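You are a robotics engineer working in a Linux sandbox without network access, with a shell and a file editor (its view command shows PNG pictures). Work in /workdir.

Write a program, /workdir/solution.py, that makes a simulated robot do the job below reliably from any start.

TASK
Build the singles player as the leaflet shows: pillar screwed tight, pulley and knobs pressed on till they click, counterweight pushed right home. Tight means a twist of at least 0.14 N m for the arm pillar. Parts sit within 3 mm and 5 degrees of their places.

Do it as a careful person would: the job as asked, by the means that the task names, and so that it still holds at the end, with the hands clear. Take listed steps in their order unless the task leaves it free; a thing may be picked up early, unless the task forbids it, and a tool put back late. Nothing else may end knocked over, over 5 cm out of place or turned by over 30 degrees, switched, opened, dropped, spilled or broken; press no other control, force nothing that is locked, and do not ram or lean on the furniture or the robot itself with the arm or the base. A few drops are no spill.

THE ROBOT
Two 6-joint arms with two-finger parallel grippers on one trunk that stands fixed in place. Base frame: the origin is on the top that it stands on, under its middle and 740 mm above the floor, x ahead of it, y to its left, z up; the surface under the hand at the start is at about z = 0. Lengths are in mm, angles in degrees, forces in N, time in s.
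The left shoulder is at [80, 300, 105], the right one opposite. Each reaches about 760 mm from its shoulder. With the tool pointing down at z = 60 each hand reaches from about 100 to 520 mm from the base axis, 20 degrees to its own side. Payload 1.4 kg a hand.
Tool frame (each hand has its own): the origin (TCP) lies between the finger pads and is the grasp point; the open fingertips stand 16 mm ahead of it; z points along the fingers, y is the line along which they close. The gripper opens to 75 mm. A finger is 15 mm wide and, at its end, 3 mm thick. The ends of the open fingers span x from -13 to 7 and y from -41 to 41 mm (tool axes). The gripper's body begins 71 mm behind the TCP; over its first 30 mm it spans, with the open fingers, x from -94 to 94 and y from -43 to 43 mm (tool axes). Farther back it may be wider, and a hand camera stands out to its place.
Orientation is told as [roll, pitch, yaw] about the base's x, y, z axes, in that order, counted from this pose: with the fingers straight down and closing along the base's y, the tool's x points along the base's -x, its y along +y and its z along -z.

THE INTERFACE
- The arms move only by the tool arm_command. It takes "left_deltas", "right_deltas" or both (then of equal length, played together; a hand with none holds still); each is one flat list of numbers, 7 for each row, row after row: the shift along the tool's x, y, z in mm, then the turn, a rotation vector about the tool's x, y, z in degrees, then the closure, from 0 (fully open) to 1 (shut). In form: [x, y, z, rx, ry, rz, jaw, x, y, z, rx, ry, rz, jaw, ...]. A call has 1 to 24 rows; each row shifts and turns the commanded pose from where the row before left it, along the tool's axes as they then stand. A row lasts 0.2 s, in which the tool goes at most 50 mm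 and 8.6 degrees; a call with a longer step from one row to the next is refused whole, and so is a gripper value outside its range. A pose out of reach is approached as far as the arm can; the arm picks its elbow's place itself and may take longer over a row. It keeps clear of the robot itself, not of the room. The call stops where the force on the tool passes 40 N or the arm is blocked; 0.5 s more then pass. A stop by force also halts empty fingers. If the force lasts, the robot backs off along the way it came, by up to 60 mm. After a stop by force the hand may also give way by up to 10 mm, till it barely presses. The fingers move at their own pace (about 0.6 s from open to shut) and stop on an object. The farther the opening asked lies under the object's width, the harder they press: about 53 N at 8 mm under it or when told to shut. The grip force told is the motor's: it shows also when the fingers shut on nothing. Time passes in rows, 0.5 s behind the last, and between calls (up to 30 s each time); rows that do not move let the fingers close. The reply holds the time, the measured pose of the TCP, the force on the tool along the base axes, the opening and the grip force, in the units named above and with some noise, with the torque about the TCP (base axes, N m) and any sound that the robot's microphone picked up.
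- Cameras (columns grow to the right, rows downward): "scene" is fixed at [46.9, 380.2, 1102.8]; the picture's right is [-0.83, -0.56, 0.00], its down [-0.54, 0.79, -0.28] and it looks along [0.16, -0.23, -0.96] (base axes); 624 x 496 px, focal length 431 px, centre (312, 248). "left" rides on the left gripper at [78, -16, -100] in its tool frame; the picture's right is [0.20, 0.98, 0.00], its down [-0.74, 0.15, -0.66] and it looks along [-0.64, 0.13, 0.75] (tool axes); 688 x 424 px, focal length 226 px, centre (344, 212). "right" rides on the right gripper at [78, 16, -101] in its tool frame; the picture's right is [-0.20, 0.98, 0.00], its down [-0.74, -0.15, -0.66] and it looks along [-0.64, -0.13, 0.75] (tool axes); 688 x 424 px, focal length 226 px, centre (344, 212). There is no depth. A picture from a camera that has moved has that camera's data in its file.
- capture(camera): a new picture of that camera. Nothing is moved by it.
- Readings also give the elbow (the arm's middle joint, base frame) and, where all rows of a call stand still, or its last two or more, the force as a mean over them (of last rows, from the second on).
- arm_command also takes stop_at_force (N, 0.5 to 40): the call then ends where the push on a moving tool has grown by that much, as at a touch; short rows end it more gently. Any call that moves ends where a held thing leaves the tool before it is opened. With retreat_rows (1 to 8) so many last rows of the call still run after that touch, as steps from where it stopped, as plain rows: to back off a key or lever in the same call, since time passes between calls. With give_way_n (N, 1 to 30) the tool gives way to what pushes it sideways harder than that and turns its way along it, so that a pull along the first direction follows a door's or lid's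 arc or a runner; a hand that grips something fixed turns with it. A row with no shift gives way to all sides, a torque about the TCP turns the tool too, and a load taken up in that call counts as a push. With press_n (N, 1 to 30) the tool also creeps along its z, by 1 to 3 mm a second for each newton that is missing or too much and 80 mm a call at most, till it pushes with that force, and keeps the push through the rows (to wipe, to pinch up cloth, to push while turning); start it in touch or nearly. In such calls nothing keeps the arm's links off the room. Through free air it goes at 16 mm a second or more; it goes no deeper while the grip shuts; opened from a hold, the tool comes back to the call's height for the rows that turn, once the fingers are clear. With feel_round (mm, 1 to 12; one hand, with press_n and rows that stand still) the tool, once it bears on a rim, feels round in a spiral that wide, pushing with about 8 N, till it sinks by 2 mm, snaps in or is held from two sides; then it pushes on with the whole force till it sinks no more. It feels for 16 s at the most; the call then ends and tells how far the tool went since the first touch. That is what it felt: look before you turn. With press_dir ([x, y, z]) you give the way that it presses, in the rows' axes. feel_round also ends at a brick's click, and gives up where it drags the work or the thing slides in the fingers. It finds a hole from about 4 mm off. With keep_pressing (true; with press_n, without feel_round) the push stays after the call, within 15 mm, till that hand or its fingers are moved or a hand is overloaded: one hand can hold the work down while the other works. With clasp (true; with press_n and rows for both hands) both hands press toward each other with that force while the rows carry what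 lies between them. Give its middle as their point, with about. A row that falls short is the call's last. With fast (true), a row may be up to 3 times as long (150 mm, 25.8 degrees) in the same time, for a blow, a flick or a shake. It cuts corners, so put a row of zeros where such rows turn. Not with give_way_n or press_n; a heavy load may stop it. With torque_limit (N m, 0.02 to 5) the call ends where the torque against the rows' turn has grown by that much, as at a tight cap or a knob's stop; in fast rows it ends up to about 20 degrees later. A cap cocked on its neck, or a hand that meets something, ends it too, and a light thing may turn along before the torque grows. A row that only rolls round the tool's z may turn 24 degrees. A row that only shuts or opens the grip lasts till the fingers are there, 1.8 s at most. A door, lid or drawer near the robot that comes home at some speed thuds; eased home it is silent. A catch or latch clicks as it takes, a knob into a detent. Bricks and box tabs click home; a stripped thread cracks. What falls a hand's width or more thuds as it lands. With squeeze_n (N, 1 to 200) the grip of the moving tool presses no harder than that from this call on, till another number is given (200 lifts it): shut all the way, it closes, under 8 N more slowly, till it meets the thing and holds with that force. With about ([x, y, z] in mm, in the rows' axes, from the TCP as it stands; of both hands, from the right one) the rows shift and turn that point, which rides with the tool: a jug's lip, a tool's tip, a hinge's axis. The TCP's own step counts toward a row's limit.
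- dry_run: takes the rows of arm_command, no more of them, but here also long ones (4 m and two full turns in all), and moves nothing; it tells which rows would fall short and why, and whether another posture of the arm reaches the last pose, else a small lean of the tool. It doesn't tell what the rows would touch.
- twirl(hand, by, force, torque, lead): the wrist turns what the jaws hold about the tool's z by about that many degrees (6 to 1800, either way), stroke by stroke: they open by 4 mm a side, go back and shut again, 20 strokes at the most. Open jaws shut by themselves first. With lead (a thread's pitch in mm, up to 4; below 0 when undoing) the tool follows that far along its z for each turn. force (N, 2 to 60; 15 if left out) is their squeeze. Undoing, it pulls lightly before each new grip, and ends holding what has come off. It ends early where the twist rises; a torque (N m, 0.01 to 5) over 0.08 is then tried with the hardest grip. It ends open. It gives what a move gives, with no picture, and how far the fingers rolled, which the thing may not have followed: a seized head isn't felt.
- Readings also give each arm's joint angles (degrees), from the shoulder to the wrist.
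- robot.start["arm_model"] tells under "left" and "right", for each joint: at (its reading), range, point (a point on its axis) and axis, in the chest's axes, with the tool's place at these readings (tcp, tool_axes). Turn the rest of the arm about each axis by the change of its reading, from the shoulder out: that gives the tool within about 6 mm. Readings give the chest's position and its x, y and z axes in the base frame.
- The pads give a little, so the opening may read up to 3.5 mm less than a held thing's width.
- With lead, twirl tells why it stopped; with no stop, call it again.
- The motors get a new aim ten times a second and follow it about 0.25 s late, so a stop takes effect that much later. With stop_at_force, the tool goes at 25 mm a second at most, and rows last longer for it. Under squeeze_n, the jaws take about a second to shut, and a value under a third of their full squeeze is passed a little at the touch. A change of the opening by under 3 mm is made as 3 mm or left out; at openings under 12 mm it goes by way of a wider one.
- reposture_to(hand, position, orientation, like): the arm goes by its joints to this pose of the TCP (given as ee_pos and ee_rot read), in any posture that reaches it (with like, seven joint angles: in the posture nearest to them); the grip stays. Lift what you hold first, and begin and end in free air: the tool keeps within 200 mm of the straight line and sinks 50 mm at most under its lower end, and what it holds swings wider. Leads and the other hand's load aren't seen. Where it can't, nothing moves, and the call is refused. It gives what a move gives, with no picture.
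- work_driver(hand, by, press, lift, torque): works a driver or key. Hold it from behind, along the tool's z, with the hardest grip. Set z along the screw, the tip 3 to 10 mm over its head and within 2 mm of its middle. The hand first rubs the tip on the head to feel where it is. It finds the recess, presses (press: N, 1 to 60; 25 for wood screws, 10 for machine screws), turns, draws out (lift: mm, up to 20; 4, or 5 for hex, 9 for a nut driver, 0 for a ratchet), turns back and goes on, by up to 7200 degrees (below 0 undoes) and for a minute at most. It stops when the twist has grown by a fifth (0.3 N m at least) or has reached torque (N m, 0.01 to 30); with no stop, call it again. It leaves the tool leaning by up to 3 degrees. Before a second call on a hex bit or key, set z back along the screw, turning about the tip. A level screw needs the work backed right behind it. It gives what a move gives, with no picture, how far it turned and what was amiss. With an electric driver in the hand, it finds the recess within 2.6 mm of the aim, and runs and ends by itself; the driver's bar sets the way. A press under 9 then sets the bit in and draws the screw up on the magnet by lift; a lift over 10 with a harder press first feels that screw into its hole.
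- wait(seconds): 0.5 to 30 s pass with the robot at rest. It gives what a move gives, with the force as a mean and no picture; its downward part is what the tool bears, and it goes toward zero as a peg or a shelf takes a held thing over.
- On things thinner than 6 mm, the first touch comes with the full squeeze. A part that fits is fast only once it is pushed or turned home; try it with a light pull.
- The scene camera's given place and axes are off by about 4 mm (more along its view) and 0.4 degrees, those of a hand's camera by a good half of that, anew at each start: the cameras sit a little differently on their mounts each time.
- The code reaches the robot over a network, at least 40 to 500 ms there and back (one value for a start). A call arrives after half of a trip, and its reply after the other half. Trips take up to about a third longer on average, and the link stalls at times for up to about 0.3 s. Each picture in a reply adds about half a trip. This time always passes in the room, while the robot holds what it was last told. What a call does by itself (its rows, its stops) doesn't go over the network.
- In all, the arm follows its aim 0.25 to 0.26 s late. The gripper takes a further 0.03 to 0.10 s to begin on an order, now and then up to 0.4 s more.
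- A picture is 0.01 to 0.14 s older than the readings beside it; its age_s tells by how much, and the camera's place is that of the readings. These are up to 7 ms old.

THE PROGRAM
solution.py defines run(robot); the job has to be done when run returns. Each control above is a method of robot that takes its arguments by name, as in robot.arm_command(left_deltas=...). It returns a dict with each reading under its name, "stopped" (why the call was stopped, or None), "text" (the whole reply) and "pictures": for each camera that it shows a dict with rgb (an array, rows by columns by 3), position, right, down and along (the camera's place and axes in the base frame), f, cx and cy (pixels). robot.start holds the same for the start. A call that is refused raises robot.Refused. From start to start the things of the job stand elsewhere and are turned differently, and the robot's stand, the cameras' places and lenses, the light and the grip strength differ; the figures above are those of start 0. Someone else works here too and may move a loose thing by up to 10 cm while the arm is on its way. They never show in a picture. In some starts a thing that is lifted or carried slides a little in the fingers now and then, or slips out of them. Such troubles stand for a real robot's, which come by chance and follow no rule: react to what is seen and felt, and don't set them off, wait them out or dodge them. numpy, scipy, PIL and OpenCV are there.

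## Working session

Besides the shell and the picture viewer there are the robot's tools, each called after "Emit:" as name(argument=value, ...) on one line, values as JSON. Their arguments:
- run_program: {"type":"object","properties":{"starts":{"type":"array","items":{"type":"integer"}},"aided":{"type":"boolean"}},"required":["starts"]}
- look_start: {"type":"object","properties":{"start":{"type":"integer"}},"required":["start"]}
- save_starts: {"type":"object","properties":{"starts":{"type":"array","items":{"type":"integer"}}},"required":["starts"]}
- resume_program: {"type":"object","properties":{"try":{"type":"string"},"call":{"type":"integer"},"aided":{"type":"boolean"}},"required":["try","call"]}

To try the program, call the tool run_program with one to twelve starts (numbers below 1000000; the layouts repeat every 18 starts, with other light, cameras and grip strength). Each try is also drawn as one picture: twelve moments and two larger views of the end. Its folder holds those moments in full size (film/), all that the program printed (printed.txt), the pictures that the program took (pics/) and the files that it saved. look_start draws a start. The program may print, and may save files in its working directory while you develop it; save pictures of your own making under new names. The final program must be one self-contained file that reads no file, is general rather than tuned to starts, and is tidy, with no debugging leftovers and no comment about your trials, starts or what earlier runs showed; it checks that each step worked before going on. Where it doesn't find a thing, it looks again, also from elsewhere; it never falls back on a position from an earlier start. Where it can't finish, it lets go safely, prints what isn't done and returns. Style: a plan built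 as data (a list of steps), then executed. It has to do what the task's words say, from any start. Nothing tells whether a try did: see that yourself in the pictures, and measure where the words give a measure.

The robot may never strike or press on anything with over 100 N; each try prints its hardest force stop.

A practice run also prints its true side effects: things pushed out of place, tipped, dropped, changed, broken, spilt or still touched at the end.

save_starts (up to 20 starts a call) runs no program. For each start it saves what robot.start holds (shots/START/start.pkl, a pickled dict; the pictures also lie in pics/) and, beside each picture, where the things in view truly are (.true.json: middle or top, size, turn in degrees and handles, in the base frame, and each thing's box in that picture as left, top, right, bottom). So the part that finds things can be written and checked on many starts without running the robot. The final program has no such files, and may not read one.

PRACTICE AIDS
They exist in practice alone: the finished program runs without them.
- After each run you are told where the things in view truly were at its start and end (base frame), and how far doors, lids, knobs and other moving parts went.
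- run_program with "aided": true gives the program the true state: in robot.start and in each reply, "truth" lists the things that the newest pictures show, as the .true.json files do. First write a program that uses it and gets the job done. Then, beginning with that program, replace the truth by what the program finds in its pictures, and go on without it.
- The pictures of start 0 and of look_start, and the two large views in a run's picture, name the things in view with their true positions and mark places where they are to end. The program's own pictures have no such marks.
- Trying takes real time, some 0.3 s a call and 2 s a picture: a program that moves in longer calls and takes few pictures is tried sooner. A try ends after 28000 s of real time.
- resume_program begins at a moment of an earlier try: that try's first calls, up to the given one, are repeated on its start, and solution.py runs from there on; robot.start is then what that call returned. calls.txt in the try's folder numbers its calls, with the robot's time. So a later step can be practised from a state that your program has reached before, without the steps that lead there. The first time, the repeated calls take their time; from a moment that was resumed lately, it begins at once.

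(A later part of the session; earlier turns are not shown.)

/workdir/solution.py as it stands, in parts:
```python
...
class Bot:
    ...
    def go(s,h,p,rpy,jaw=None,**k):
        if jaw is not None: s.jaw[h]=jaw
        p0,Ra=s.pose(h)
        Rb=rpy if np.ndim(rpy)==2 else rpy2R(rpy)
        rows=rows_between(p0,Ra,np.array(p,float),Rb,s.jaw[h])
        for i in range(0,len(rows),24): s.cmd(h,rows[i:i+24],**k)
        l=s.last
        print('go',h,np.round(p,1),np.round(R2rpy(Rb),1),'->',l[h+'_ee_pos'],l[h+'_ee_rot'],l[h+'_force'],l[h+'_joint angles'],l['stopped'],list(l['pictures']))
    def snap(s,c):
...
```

```bash
cd /workdir; cat > dev/lib1.py <<'E'
import numpy as np, json, pickle
from scipy.spatial.transform import Rotation as Rot
R0=np.diag([-1.,1,-1])
def rpy2R(r): return Rot.from_euler('xyz',r,degrees=True).as_matrix()@R0
def R2rpy(R): return Rot.from_matrix(R@R0.T).as_euler('xyz',degrees=True)
def Rx(a): c,s=np.cos(np.radians(a)),np.sin(np.radians(a)); return np.array([[1,0,0],[0,c,-s],[0,s,c]])
def Ry(a): c,s=np.cos(np.radians(a)),np.sin(np.radians(a)); return np.array([[c,0,s],[0,1,0],[-s,0,c]])
def Rz(a): c,s=np.cos(np.radians(a)),np.sin(np.radians(a)); return np.array([[c,-s,0],[s,c,0],[0,0,1]])
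SG={'left':1,'right':-1}
LO=np.array([-148,-88,2,-88,2,-118.]);HI=np.array([173,118,175,88,178,118.])
def fk(h,q):
    s=SG[h];p=np.array([60,300.*s,105]);R=Rz(-s*q[0]);p=p+R@[20,0,0]
    R=R@Ry(q[1]);p=p+R@[0,0,264];R=R@Ry(q[2]-90);p=p+R@[245,0,60]
    R=R@Ry(q[3]-90);p=p+R@[0,0,-74];R=R@Rx(s*(q[4]-90))@Rz(s*q[5])
    return p+R@[-44,0,-166.3],R@R0
def ik(h,p,Rt):
    s=SG[h];R=Rt@R0;w=p-R@[-44,0,-166.3]-[60,300*s,105]
    az=np.degrees(np.arctan2(w[1],w[0]));M=Rz(-az)@R
    a=np.degrees(np.arctan2(M[0,2],M[2,2]));b=np.degrees(-np.arcsin(M[1,2]));c=np.degrees(np.arctan2(M[1,0],M[1,1]))
    x=np.hypot(w[0],w[1])-20+74*np.sin(np.radians(a));z=w[2]+74*np.cos(np.radians(a))
    L=np.hypot(245,60);d=np.hypot(x,z);k=(d*d-264**2-L*L)/(2*264*L)
    if abs(k)>1: return None
    e=np.arccos(k);q2=np.degrees(np.arctan2(x,z)-np.arctan2(L*np.sin(e),264+L*np.cos(e)))
    q3=np.degrees(e)+np.degrees(np.arctan2(60,245))
    return np.array([-s*az,q2,q3,a-q2-q3+180,90+s*b,s*c])
def rows_between(p0,Ra,p1,Rb,jaw,step=45,ang=8):
    rv=Rot.from_matrix(Ra.T@Rb).as_rotvec(degrees=True)
    n=int(max(1,np.ceil(np.linalg.norm(p1-p0)/step),np.ceil(np.linalg.norm(rv)/ang)))
    rows=[];R=Ra.copy()
    for i in range(n):
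        rows.append(list(R.T@((p1-p0)/n))+list(rv/n)+[jaw])
        R=R@Rot.from_rotvec(rv/n,degrees=True).as_matrix()
    return rows
class Bot:
    def __init__(s,robot):
        s.r=robot;s.last=robot.start;s.jaw={'left':0,'right':0};s.log=[];s.c={h:s.pose(h) for h in SG};s.shots=[]
    def pose(s,h): return np.array(s.last[h+'_ee_pos'],float),rpy2R(s.last[h+'_ee_rot'])
    def q(s,h): return ik(h,*s.pose(h))
    def cmd(s,h,rows,**k):
        s.last=s.r.arm_command(**{h+'_deltas':[float(v) for r in rows for v in r]},**k)
        p,R=s.c[h]
        for r in rows:
            p=p+R@r[:3];R=R@Rot.from_rotvec(r[3:6],degrees=True).as_matrix()
        s.c[h]=(p,R)
        if s.last['stopped'] or 'out of reach' in s.last['text']:
            print('!!',s.last['stopped'],[l for l in s.last['text'].split('\n') if 'reach' in l]);s.c[h]=s.pose(h)
        s.log.append((h,rows,k,s.c[h],{k:v for k,v in s.last.items() if k!='pictures'}))
        return s.last
    def rep(s,h,p,rpy):
        s.last=s.r.reposture_to(hand=h,position=[float(v) for v in p],orientation=[float(v) for v in rpy]);s.c[h]=(np.array(p,float),rpy2R(rpy))
    def go(s,h,p,rpy,jaw=None,step=45,**k):
        if jaw is not None: s.jaw[h]=jaw
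        p0,Ra=s.c[h]
        Rb=rpy if np.ndim(rpy)==2 else rpy2R(rpy)
        rows=rows_between(p0,Ra,np.array(p,float),Rb,s.jaw[h],step)
        for i in range(0,len(rows),24): s.cmd(h,rows[i:i+24],**k)
    def show(s,h,tag=''):
        l=s.last;qc=ik(h,*s.c[h])
        print(tag,l['t'],np.round(s.pose(h)[0]-s.c[h][0],1),'dq',np.round(s.q(h)-qc,2),'q',np.round(s.q(h),2),l[h+'_force'],l[h+'_torque'])
    def snap(s,c,tag=''):
        r=s.r.capture(camera=c);s.shots.append((c,tag,r['pictures'][c],{k:v for k,v in s.last.items() if k!='pictures'},r.get('truth')));return r
    def save(s):
        pickle.dump((s.log,s.shots),open('data.pkl','wb'))
E
cat dev/lib1.py > solution.py; cat >> solution.py <<'E'
def run(robot):
    b=Bot(robot);h='right'
    b.rep(h,[380,-250,120],[0,0,0]);print(b.last['text']);b.show(h)
    print(robot.dry_run(right_deltas=[0,0,-100,0,0,0,0]))
    for i in range(2): b.cmd(h,[[0]*7]);b.show(h,'zero')
    b.last=robot.wait(seconds=2);b.show(h,'wait')
    q0=ik(h,*b.c[h])
    for d in [0.5,1,1.5,2,2.5,3,3.2,3.4,3,2.5,2,1.5,1,0.5,0,-0.5,-1,-1.2,-1.4,-1.6,2,-1,2,-1]:
        b.go(h,*fk(h,q0+d));b.show(h,d)
    b.save()
E
python3 -c "
import sys;sys.path.insert(0,'dev')
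from lib1 import *
for h in SG:
  q=np.array([20,30,80,50,70,40.]);print(ik(h,*fk(h,q)))
print(fk('left',[0.5,25.27,75.16,80.13,89.65,.75]),fk('right',[.52,26.34,73.81,81.87,89.67,.58]), fk('left',[35.2, 41.4,59.5, 29.6, 118.1, 22.1]))"
```

```text
[20. 30. 80. 50. 70. 40.]
[20. 30. 80. 50. 70. 40.]
(array([398.1419073 , 295.45722564, 118.54018806]), array([[-0.99994194, -0.00442254, -0.00982644],
       [-0.00436349,  0.99997234, -0.00602309],
       [ 0.00985281, -0.00597987, -0.99993358]])) (array([ 396.40825007, -295.54350697,  118.88185842]), array([[-0.99937604,  0.00124405, -0.03529858],
       [ 0.00105269,  0.99998465,  0.00543942],
       [ 0.03530481,  0.00539887, -0.99936201]])) (array([581.94209158,   9.79733861, 136.22331417]), array([[-5.72898230e-01,  3.01557485e-04,  8.19626456e-01],
       [-2.00757114e-03,  9.99996416e-01, -1.77116093e-03],
       [-8.19624053e-01, -2.66015338e-03, -5.72895572e-01]]))
```

Emit:
run_program(starts=[0])

```text
start 0: the program ran to its end; ended at 28 s after 29 calls; force stops 0; side effects: none; picture: runs/005_start0/film.png
truly, at the start (base frame, mm): walnut plinth middle [340.0, 160.0, 51.0], turned -90.0 degrees; brass bearing middle [196.0, 175.0, 11.0], turned 63.0 degrees; platter hub middle [140.0, 534.0, 10.0], turned -26.0 degrees; idler wheel middle [207.0, -134.0, 17.0], turned 159.0 degrees; spoked platter middle [418.0, 526.0, 13.0], turned 24.0 degrees; singles adapter middle [146.0, 47.0, 7.0], turned -59.0 degrees; arm rest middle [450.0, -185.0, 32.0], turned -90.0 degrees; tone arm middle [358.0, -39.0, 19.0], turned -90.0 degrees; counterweight middle [355.0, -115.0, 23.0], turned -90.0 degrees; motor pulley middle [190.0, 457.0, 8.0], turned -87.0 degrees; arm pillar middle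 [492.0, -108.0, 21.0], turned 32.0 degrees; speed knob middle [337.0, -229.0, 17.0], turned -25.0 degrees; volume knob middle [287.0, -237.0, 17.0], turned 62.0 degrees; blue work mat middle [355.0, 160.0, 7.0], turned -90.0 degrees; singles player leaflet middle [644.0, 170.0, 133.0], turned -90.0 degrees
truly, at the end (base frame, mm): walnut plinth middle [340.0, 160.0, 51.0], turned -90.0 degrees; brass bearing middle [196.0, 175.0, 11.0], turned 63.0 degrees; platter hub middle [140.0, 534.0, 10.0], turned -26.0 degrees; idler wheel middle [207.0, -134.0, 17.0], turned 159.0 degrees; spoked platter middle [418.0, 526.0, 13.0], turned 24.0 degrees; singles adapter middle [146.0, 47.0, 7.0], turned -59.0 degrees; arm rest middle [450.0, -185.0, 32.0], turned -90.0 degrees; tone arm middle [358.0, -39.0, 19.0], turned -90.0 degrees; counterweight middle [355.0, -115.0, 23.0], turned -90.0 degrees; motor pulley middle [190.0, 457.0, 8.0], turned -87.0 degrees; arm pillar middle [492.0, -108.0, 21.0], turned 32.0 degrees; speed knob middle [337.0, -229.0, 17.0], turned -25.0 degrees; volume knob middle [287.0, -237.0, 17.0], turned 62.0 degrees; blue work mat middle [355.0, 160.0, 7.0], turned -90.0 degrees; singles player leaflet middle [644.0, 170.0, 133.0], turned -90.0 degrees
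3.5] dq [-0.39 -0.52 -0.47 -0.37 -0.45 -0.57] q [10.63 23.85 83.24 81.14 92.75 10.45] [-0.5, -0.2, 0.9] [0.06, -0.04, 0.05]
3.4 12.7 [ 2.9 -0.4  3.1] dq [-0.29 -0.39 -0.48 -0.18 -0.27 -0.39] q [10.94 24.18 83.44 81.53 93.13 10.83] [0.2, -0.9, 1.1] [0.07, 0.0, 0.04]
3 13.6 [-0.3 -0.8  0.5] dq [-0.13  0.02 -0.1   0.22  0.02  0.06] q [10.69 24.19 83.42 81.53 93.02 10.88] [-5.9, -2.0, -1.8] [0.0, -0.03, 0.04]
2.5 14.4 [-3.8 -0.7 -2.6] dq [0.18 0.46 0.36 0.57 0.41 0.28] q [10.5  24.13 83.38 81.38 92.91 10.61] [-0.7, 0.0, -1.1] [-0.05, -0.01, -0.02]
2 15.3 [-3.8 -0.1 -4.7] dq [0.31 0.66 0.57 0.33 0.49 0.45] q [10.14 23.83 83.09 80.65 92.49 10.27] [2.3, 2.0, -0.7] [-0.04, 0.06, -0.05]
1.5 16.2 [-4.   0.4 -5.3] dq [0.37 0.87 0.46 0.5  0.45 0.43] q [ 9.7  23.54 82.47 80.31 91.95  9.75] [-0.3, 0.4, -1.6] [-0.05, 0.04, -0.02]
1 17.1 [-3.1  0.2 -5.3] dq [0.26 0.82 0.42 0.34 0.38 0.44] q [ 9.08 22.99 81.94 79.65 91.38  9.26] [3.7, 1.4, 0.1] [-0.05, 0.05, -0.08]
0.5 18.0 [-3.  -0.1 -5. ] dq [0.32 1.05 0.05 0.71 0.61 0.5 ] q [ 8.64 22.72 81.07 79.52 91.11  8.83] [-2.2, 0.7, -2.7] [-0.09, 0.0, -0.06]
0 18.9 [-3.9  0.5 -6.4] dq [0.33 1.01 0.42 0.55 0.42 0.52] q [ 8.15 22.18 80.94 78.86 90.42  8.35] [-0.9, 1.4, -1.9] [-0.05, 0.02, -0.05]
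-0.5 19.8 [-3.2  0.3 -6.1] dq [0.24 0.96 0.35 0.46 0.26 0.14] q [ 7.57 21.63 80.37 78.27 89.76  7.47] [3.8, 0.7, -1.0] [-0.05, 0.08, 0.0]
-1 20.6 [-2.8  0.6 -6.8] dq [0.3  1.07 0.31 0.42 0.34 0.3 ] q [ 7.12 21.24 79.83 77.73 89.34  7.12] [-1.3, 1.2, -2.2] [-0.08, -0.01, -0.07]
-1.2 21.5 [-2.7  0.4 -6.6] dq [0.31 1.06 0.26 0.48 0.52 0.51] q [ 6.94 21.03 79.57 77.59 89.32  7.13] [-1.1, 0.2, -1.8] [-0.06, 0.0, -0.05]
-1.4 22.4 [-2.5  0.7 -5.9] dq [0.35 0.7  0.53 0.14 0.42 0.14] q [ 6.77 20.47 79.65 77.05 89.02  6.56] [1.4, 1.2, -0.8] [-0.05, 0.07, -0.03]
-1.6 23.3 [-2.8  0.7 -6.2] dq [0.42 0.7  0.59 0.16 0.57 0.31] q [ 6.64 20.27 79.51 76.87 88.97  6.53] [-0.1, 0.7, -2.1] [-0.06, -0.03, -0.02]
2 24.4 [ 3.3 -0.3  4.3] dq [-0.23 -0.57 -0.52 -0.26 -0.24 -0.35] q [ 9.59 22.6  82.   80.05 91.76  9.47] [-0.1, -0.6, 2.6] [0.03, -0.04, 0.04]
-1 25.5 [-2.5  0.6 -6.8] dq [0.39 1.07 0.3  0.36 0.56 0.39] q [ 7.21 21.24 79.82 77.67 89.56  7.21] [4.8, 0.6, 0.5] [-0.04, 0.06, -0.01]
2 26.6 [ 4.  -0.8  3.8] dq [-0.38 -0.54 -0.47 -0.45 -0.32 -0.4 ] q [ 9.44 22.63 82.04 79.86 91.68  9.42] [1.0, -0.6, 2.8] [0.02, -0.01, 0.08]
-1 27.7 [-3.4  0.1 -7.3] dq [0.25 0.71 0.89 0.01 0.37 0.25] q [ 7.07 20.88 80.41 77.32 89.37  7.07] [0.1, 0.6, -1.6] [-0.02, 0.03, -0.07]
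```

```bash
cd /workdir; cat runs/005*/printed.txt; ls runs/005*
```

```text
t: 0.9
left_ee_pos: [398.2, 295.3, 118.5]
left_ee_rot: [-0.4, 0.6, 0.2]
left_force: [0.5, -0.5, 0.7]
left_torque: [-0.01, -0.01, -0.01]
left_width: 74.9
left_grasp_force: 0.0
left_joint angles: [0.5, 25.3, 0.0, 75.2, 80.1, 89.6, 0.7]
left_elbow: [193.0, 298.9, 343.9]
right_ee_pos: [380.8, -249.6, 118.6]
right_ee_rot: [0.2, 0.5, 0.0]
right_force: [7.2, -0.1, 1.9]
right_torque: [0.05, 0.06, 0.05]
right_width: 74.9
right_grasp_force: 0.1
right_joint angles: [7.7, 21.9, 0.0, 80.0, 78.7, 89.7, 7.7]
right_elbow: [176.8, -284.1, 350.1]
chest position: [0.1, -0.0, 105.2]
chest axes: [[1.0, 0.0, 0.0], [0.0, 1.0, 0.0], [0.0, 0.0, 1.0]]
 0.9 [ 0.8  0.4 -1.4] dq [-0.08  0.65 -0.49  0.31 -0.27 -0.08] q [ 7.75 21.82 80.03 78.62 89.73  7.75] [7.2, -0.1, 1.9] [0.05, 0.06, 0.05]
{'stopped': None, 'text': 'right hand would fall short: row 1 (row 1: joint 4 at its end (1 is at the shoulder); short by 60.0 mm and 0.0 degrees; no clear posture reaches the last pose from here; it does with the tool turned by [0.0, -15.0, 0.0] degrees about the base axes)', 'right hand would fall short': 'row 1 (row 1: joint 4 at its end (1 is at the shoulder); short by 60.0 mm and 0.0 degrees; no clear posture reaches the last pose from here; it does with the tool turned by [0.0, -15.0, 0.0] degrees about the base axes)', 'pictures': {}}
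zero 2.0 [ 0.7  0.7 -1.5] dq [-0.08  0.72 -0.55  0.38 -0.38 -0.08] q [ 7.74 21.89 79.97 78.69 89.62  7.74] [4.5, -0.7, 2.0] [0.02, 0.06, 0.03]
zero 2.9 [ 0.7  0.7 -1.5] dq [-0.08  0.72 -0.55  0.38 -0.38 -0.08] q [ 7.74 21.89 79.97 78.69 89.62  7.74] [4.0, -0.5, 1.4] [0.03, 0.02, 0.04]
wait 5.6 [ 0.6  0.7 -1.5] dq [-0.08  0.7  -0.51  0.37 -0.38 -0.08] q [ 7.75 21.87 80.   78.68 89.62  7.75] [4.0, 0.4, 0.7] [0.02, 0.05, 0.04]
0.5 6.5 [ 1.5 -0.5 -0.4] dq [-0.27  0.17 -0.16 -0.18 -0.38 -0.37] q [ 8.05 21.84 80.86 78.63 90.12  7.95] [3.0, -0.8, 1.5] [0.05, 0.06, 0.0]
1 7.3 [2.3 0.3 2.9] dq [-0.23 -0.24 -0.49 -0.08 -0.52 -0.43] q [ 8.6  21.93 81.03 79.23 90.48  8.39] [-2.3, -1.9, 0.2] [0.08, -0.02, 0.09]
1.5 8.2 [ 3.6 -0.5  4. ] dq [-0.22 -0.42 -0.61 -0.23 -0.18 -0.53] q [ 9.1  22.25 81.41 79.58 91.32  8.79] [-0.2, -1.5, 0.0] [0.02, -0.03, 0.04]
2 9.1 [ 3.6 -1.   3.8] dq [-0.28 -0.42 -0.59 -0.23 -0.14 -0.6 ] q [ 9.54 22.75 81.93 80.08 91.86  9.22] [0.0, -1.0, 1.8] [0.07, -0.06, 0.05]
2.5 10.0 [3.9 0.1 3.7] dq [-0.21 -0.48 -0.55 -0.38 -0.23 -0.25] q [10.12 23.19 82.47 80.43 92.27 10.08] [4.2, 1.6, 2.2] [0.1, -0.02, 0.02]
3 10.9 [3.8 0.  3.8] dq [-0.22 -0.58 -0.49 -0.4  -0.24 -0.28] q [10.6  23.59 83.03 80.91 92.76 10.54] [0.8, -0.6, 1.3] [0.05, -0.01, 0.02]
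3.2 11.8 [ 3.7 -0.5  3.5] dq [-0.39 -0.52 -0.47 -0.37 -0.45 -0.57] q [10.63 23.85 83.24 81.14 92.75 10.45] [-0.5, -0.2, 0.9] [0.06, -0.04, 0.05]
3.4 12.7 [ 2.9 -0.4  3.1] dq [-0.29 -0.39 -0.48 -0.18 -0.27 -0.39] q [10.94 24.18 83.44 81.53 93.13 10.83] [0.2, -0.9, 1.1] [0.07, 0.0, 0.04]
3 13.6 [-0.3 -0.8  0.5] dq [-0.13  0.02 -0.1   0.22  0.02  0.06] q [10.69 24.19 83.42 81.53 93.02 10.88] [-5.9, -2.0, -1.8] [0.0, -0.03, 0.04]
2.5 14.4 [-3.8 -0.7 -2.6] dq [0.18 0.46 0.36 0.57 0.41 0.28] q [10.5  24.13 83.38 81.38 92.91 10.61] [-0.7, 0.0, -1.1] [-0.05, -0.01, -0.02]
2 15.3 [-3.8 -0.1 -4.7] dq [0.31 0.66 0.57 0.33 0.49 0.45] q [10.14 23.83 83.09 80.65 92.49 10.27] [2.3, 2.0, -0.7] [-0.04, 0.06, -0.05]
1.5 16.2 [-4.   0.4 -5.3] dq [0.37 0.87 0.46 0.5  0.45 0.43] q [ 9.7  23.54 82.47 80.31 91.95  9.75] [-0.3, 0.4, -1.6] [-0.05, 0.04, -0.02]
1 17.1 [-3.1  0.2 -5.3] dq [0.26 0.82 0.42 0.34 0.38 0.44] q [ 9.08 22.99 81.94 79.65 91.38  9.26] [3.7, 1.4, 0.1] [-0.05, 0.05, -0.08]
0.5 18.0 [-3.  -0.1 -5. ] dq [0.32 1.05 0.05 0.71 0.61 0.5 ] q [ 8.64 22.72 81.07 79.52 91.11  8.83] [-2.2, 0.7, -2.7] [-0.09, 0.0, -0.06]
0 18.9 [-3.9  0.5 -6.4] dq [0.33 1.01 0.42 0.55 0.42 0.52] q [ 8.15 22.18 80.94 78.86 90.42  8.35] [-0.9, 1.4, -1.9] [-0.05, 0.02, -0.05]
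-0.5 19.8 [-3.2  0.3 -6.1] dq [0.24 0.96 0.35 0.46 0.26 0.14] q [ 7.57 21.63 80.37 78.27 89.76  7.47] [3.8, 0.7, -1.0] [-0.05, 0.08, 0.0]
-1 20.6 [-2.8  0.6 -6.8] dq [0.3  1.07 0.31 0.42 0.34 0.3 ] q [ 7.12 21.24 79.83 77.73 89.34  7.12] [-1.3, 1.2, -2.2] [-0.08, -0.01, -0.07]
-1.2 21.5 [-2.7  0.4 -6.6] dq [0.31 1.06 0.26 0.48 0.52 0.51] q [ 6.94 21.03 79.57 77.59 89.32  7.13] [-1.1, 0.2, -1.8] [-0.06, 0.0, -0.05]
-1.4 22.4 [-2.5  0.7 -5.9] dq [0.35 0.7  0.53 0.14 0.42 0.14] q [ 6.77 20.47 79.65 77.05 89.02  6.56] [1.4, 1.2, -0.8] [-0.05, 0.07, -0.03]
-1.6 23.3 [-2.8  0.7 -6.2] dq [0.42 0.7  0.59 0.16 0.57 0.31] q [ 6.64 20.27 79.51 76.87 88.97  6.53] [-0.1, 0.7, -2.1] [-0.06, -0.03, -0.02]
2 24.4 [ 3.3 -0.3  4.3] dq [-0.23 -0.57 -0.52 -0.26 -0.24 -0.35] q [ 9.59 22.6  82.   80.05 91.76  9.47] [-0.1, -0.6, 2.6] [0.03, -0.04, 0.04]
-1 25.5 [-2.5  0.6 -6.8] dq [0.39 1.07 0.3  0.36 0.56 0.39] q [ 7.21 21.24 79.82 77.67 89.56  7.21] [4.8, 0.6, 0.5] [-0.04, 0.06, -0.01]
2 26.6 [ 4.  -0.8  3.8] dq [-0.38 -0.54 -0.47 -0.45 -0.32 -0.4 ] q [ 9.44 22.63 82.04 79.86 91.68  9.42] [1.0, -0.6, 2.8] [0.02, -0.01, 0.08]
-1 27.7 [-3.4  0.1 -7.3] dq [0.25 0.71 0.89 0.01 0.37 0.25] q [ 7.07 20.88 80.41 77.32 89.37  7.07] [0.1, 0.6, -1.6] [-0.02, 0.03, -0.07]
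calls.txt
data.pkl
film
film.png
pics
printed.txt
solution.py
```

```bash
cd /workdir; cat dev/lib1.py > solution.py; cat >> solution.py <<'E'
def ok(h,p,R):
    q=ik(h,np.array(p,float),R)
    return q is not None and (q>LO+1).all() and (q<HI-1).all()
def jgo(b,h,p,R):
    q0=ik(h,*b.c[h]);q1=ik(h,np.array(p,float),R)
    n=int(max(1,np.abs(q1-q0).max()/5));rows=[];a=b.c[h]
    for i in range(1,n+1):
        c=fk(h,q0+(q1-q0)*i/n);rows+=rows_between(*a,*c,b.jaw[h]);a=c
    for i in range(0,len(rows),24): b.cmd(h,rows[i:i+24])
def run(robot):
    b=Bot(robot)
    T={t['name']:t for t in robot.start['truth']}
    def view(h,p,tag,views):
        az=np.degrees(np.arctan2(p[1]-300*SG[h],p[0]-60))
        for yaw,pt in views:
            R=Rz(az+yaw)@Ry(pt)@R0
            P=np.array(p)+(Rz(az+yaw)@[15,0,0])
            if not ok(h,P,R): print('skip',tag,yaw,pt);continue
            up=np.array([0,0,30.])
            if ok(h,b.c[h][0]+up,b.c[h][1]): jgo(b,h,b.c[h][0]+up,b.c[h][1])
            if ok(h,P+up,R): jgo(b,h,P+up,R)
            jgo(b,h,P,R);b.snap(h,tag)
    V=[(0,0),(70,0),(-70,0),(0,-30),(0,15)]
    for n,z in(('speed knob',55),('volume knob',55),('idler wheel',55),('singles adapter',50),('counterweight',62),('arm rest',85),('arm pillar',80)):
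        view('right',T[n]['centre'][:2]+[z],n,V)
    view('right',[290,-39,70],'head',V);view('right',[420,-39,70],'pivot',V)
    jgo(b,'right',[380,-200,130],R0);jgo(b,'right',[380,-300,130],R0)
    for p,tag in (([410,62,85],'stud'),([310,62,85],'socket'),([252,120,85],'vol'),([340,200,122],'spindle'),([400,230,122],'motor'),([252,275,85],'speed')):
        view('left',p,tag,V)
    jgo(b,'left',[300,400,130],R0)
    for n,z in(('spoked platter',60),('motor pulley',50),('platter hub',55)):
        view('left',T[n]['centre'][:2]+[z],n,V)
    b.save()
E
```

```text
(no output)
```

Emit:
run_program(starts=[0], aided=true)

```text
start 0: the program ran to its end; ended at 388 s after 285 calls; force stops 0; side effects: none; picture: runs/006_start0/film.png
truly, at the start (base frame, mm): walnut plinth middle [340.0, 160.0, 51.0], turned -90.0 degrees; brass bearing middle [196.0, 175.0, 11.0], turned 63.0 degrees; platter hub middle [140.0, 534.0, 10.0], turned -26.0 degrees; idler wheel middle [207.0, -134.0, 17.0], turned 159.0 degrees; spoked platter middle [418.0, 526.0, 13.0], turned 24.0 degrees; singles adapter middle [146.0, 47.0, 7.0], turned -59.0 degrees; arm rest middle [450.0, -185.0, 32.0], turned -90.0 degrees; tone arm middle [358.0, -39.0, 19.0], turned -90.0 degrees; counterweight middle [355.0, -115.0, 23.0], turned -90.0 degrees; motor pulley middle [190.0, 457.0, 8.0], turned -87.0 degrees; arm pillar middle [492.0, -108.0, 21.0], turned 32.0 degrees; speed knob middle [337.0, -229.0, 17.0], turned -25.0 degrees; volume knob middle [287.0, -237.0, 17.0], turned 62.0 degrees; blue work mat middle [355.0, 160.0, 7.0], turned -90.0 degrees; singles player leaflet middle [644.0, 170.0, 133.0], turned -90.0 degrees
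truly, at the end (base frame, mm): walnut plinth middle [340.0, 160.0, 51.0], turned -90.0 degrees; brass bearing middle [196.0, 175.0, 11.0], turned 63.0 degrees; platter hub middle [140.0, 534.0, 10.0], turned -26.0 degrees; idler wheel middle [207.0, -134.0, 17.0], turned 159.0 degrees; spoked platter middle [418.0, 526.0, 13.0], turned 24.0 degrees; singles adapter middle [146.0, 47.0, 7.0], turned -59.0 degrees; arm rest middle [450.0, -185.0, 32.0], turned -90.0 degrees; tone arm middle [358.0, -39.0, 19.0], turned -90.0 degrees; counterweight middle [355.0, -115.0, 23.0], turned -90.0 degrees; motor pulley middle [190.0, 457.0, 8.0], turned -87.0 degrees; arm pillar middle [492.0, -108.0, 21.0], turned 32.0 degrees; speed knob middle [337.0, -229.0, 17.0], turned -25.0 degrees; volume knob middle [287.0, -237.0, 17.0], turned 62.0 degrees
skip singles adapter 0 15
skip counterweight 0 15
skip arm rest 0 15
skip arm pillar 0 0
skip arm pillar 70 0
skip arm pillar -70 0
skip arm pillar 0 15
skip head 0 15
skip pivot 0 0
skip pivot 0 15
skip stud 0 0
skip stud 0 15
skip socket 0 15
skip spindle 0 15
skip motor 0 15
skip spoked platter 0 15
```

```bash
cd /workdir; cat > dev/sheet.py <<'E'
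import pickle,sys,cv2,numpy as np
log,shots=pickle.load(open('runs/006_start0/data.pkl','rb'))
def sheet(tags,out,k=2,box=(224,0,464,190),cols=4):
    ims=[]
    for i,(c,tag,p,rd,tr) in enumerate(shots):
        if tag in tags:
            im=cv2.resize(p['rgb'][box[1]:box[3],box[0]:box[2],::-1],None,fx=k,fy=k,interpolation=cv2.INTER_CUBIC)
            im=np.ascontiguousarray(im[::-1,::-1]);cv2.putText(im,f'{i} {tag}',(5,15),0,.5,(255,255,255));ims.append(im)
    while len(ims)%cols: ims.append(ims[0]*0)
    cv2.imwrite(out,np.vstack([np.hstack(ims[i:i+cols]) for i in range(0,len(ims),cols)]))
if __name__=='__main__':
    print([(i,s[1]) for i,s in enumerate(shots)])
    sheet(['counterweight','arm rest','arm pillar','head','pivot'],'dev/v.png')
E
python3 dev/sheet.py
```

```text
[(0, 'speed knob'), (1, 'speed knob'), (2, 'speed knob'), (3, 'speed knob'), (4, 'speed knob'), (5, 'volume knob'), (6, 'volume knob'), (7, 'volume knob'), (8, 'volume knob'), (9, 'volume knob'), (10, 'idler wheel'), (11, 'idler wheel'), (12, 'idler wheel'), (13, 'idler wheel'), (14, 'idler wheel'), (15, 'singles adapter'), (16, 'singles adapter'), (17, 'singles adapter'), (18, 'singles adapter'), (19, 'counterweight'), (20, 'counterweight'), (21, 'counterweight'), (22, 'counterweight'), (23, 'arm rest'), (24, 'arm rest'), (25, 'arm rest'), (26, 'arm rest'), (27, 'arm pillar'), (28, 'head'), (29, 'head'), (30, 'head'), (31, 'head'), (32, 'pivot'), (33, 'pivot'), (34, 'pivot'), (35, 'stud'), (36, 'stud'), (37, 'stud'), (38, 'socket'), (39, 'socket'), (40, 'socket'), (41, 'socket'), (42, 'vol'), (43, 'vol'), (44, 'vol'), (45, 'vol'), (46, 'vol'), (47, 'spindle'), (48, 'spindle'), (49, 'spindle'), (50, 'spindle'), (51, 'motor'), (52, 'motor'), (53, 'motor'), (54, 'motor'), (55, 'speed'), (56, 'speed'),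 (57, 'speed'), (58, 'speed'), (59, 'speed'), (60, 'spoked platter'), (61, 'spoked platter'), (62, 'spoked platter'), (63, 'spoked platter'), (64, 'motor pulley'), (65, 'motor pulley'), (66, 'motor pulley'), (67, 'motor pulley'), (68, 'motor pulley'), (69, 'platter hub'), (70, 'platter hub'), (71, 'platter hub'), (72, 'platter hub'), (73, 'platter hub')]
```

View /workdir/dev/v.png

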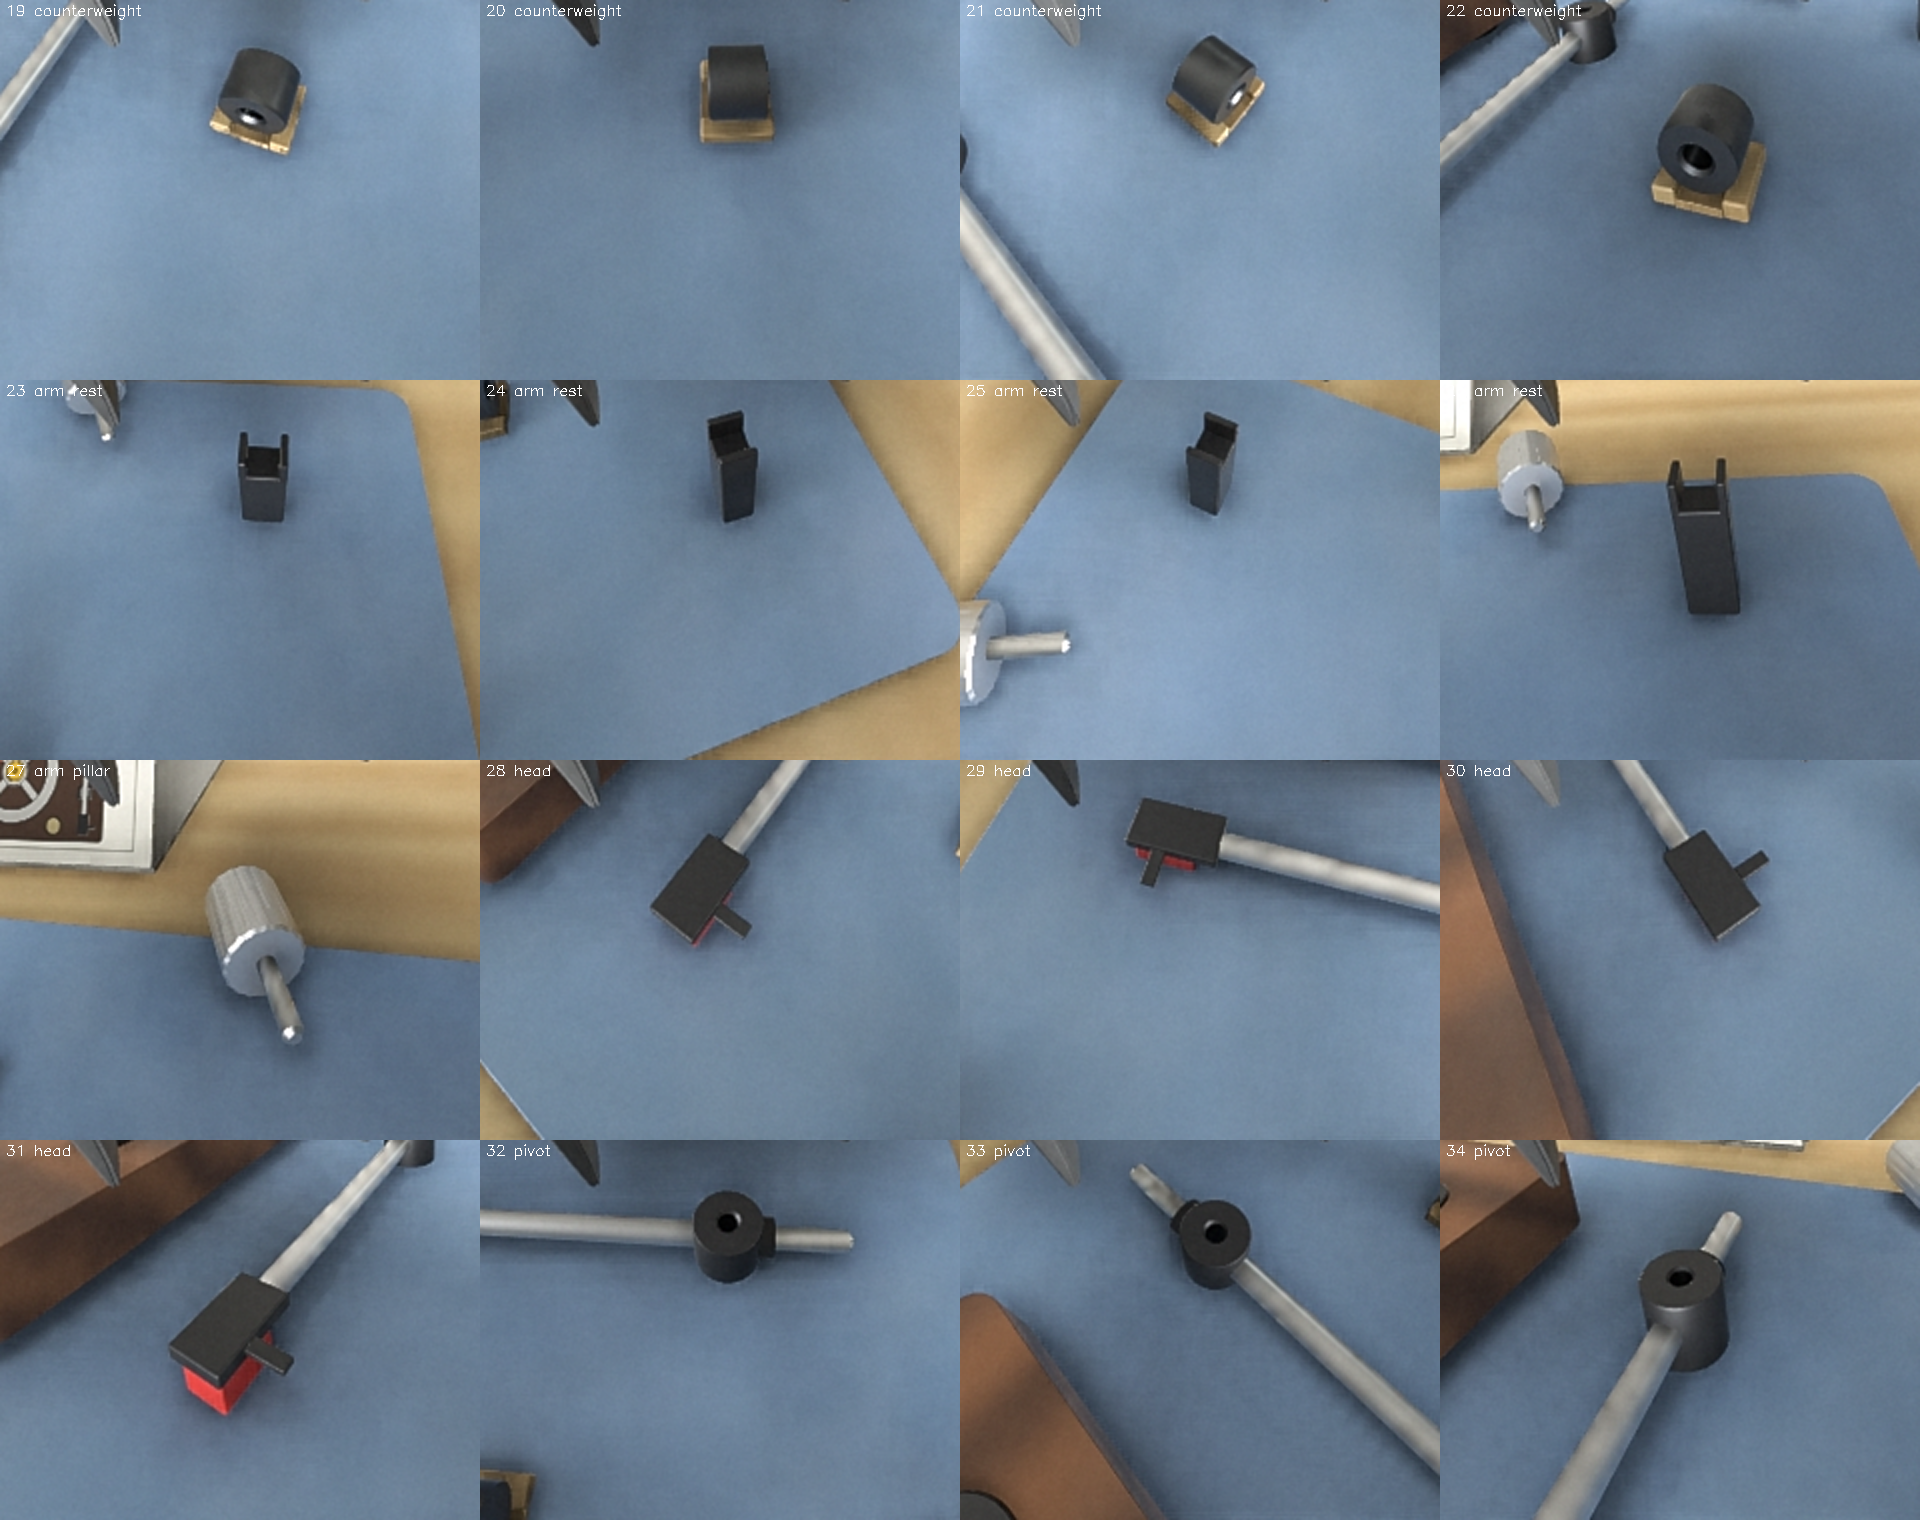

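```bash
cd /workdir; python3 -c "
import sys;sys.path.insert(0,'dev')
from sheet import *
sheet(['stud','socket','vol','spindle','motor'],'dev/v.png',k=2,box=(244,0,444,170),cols=5)
for i,s in enumerate(shots):
    if i in (0,3,5,8,10,13,15,18,64,67,69,72,60,63,58): shots[i]=(s[0],'x')+s[2:]
sheet(['x'],'dev/v2.png',k=2,box=(244,0,444,170),cols=5)
"
```

```text
(no output)
```

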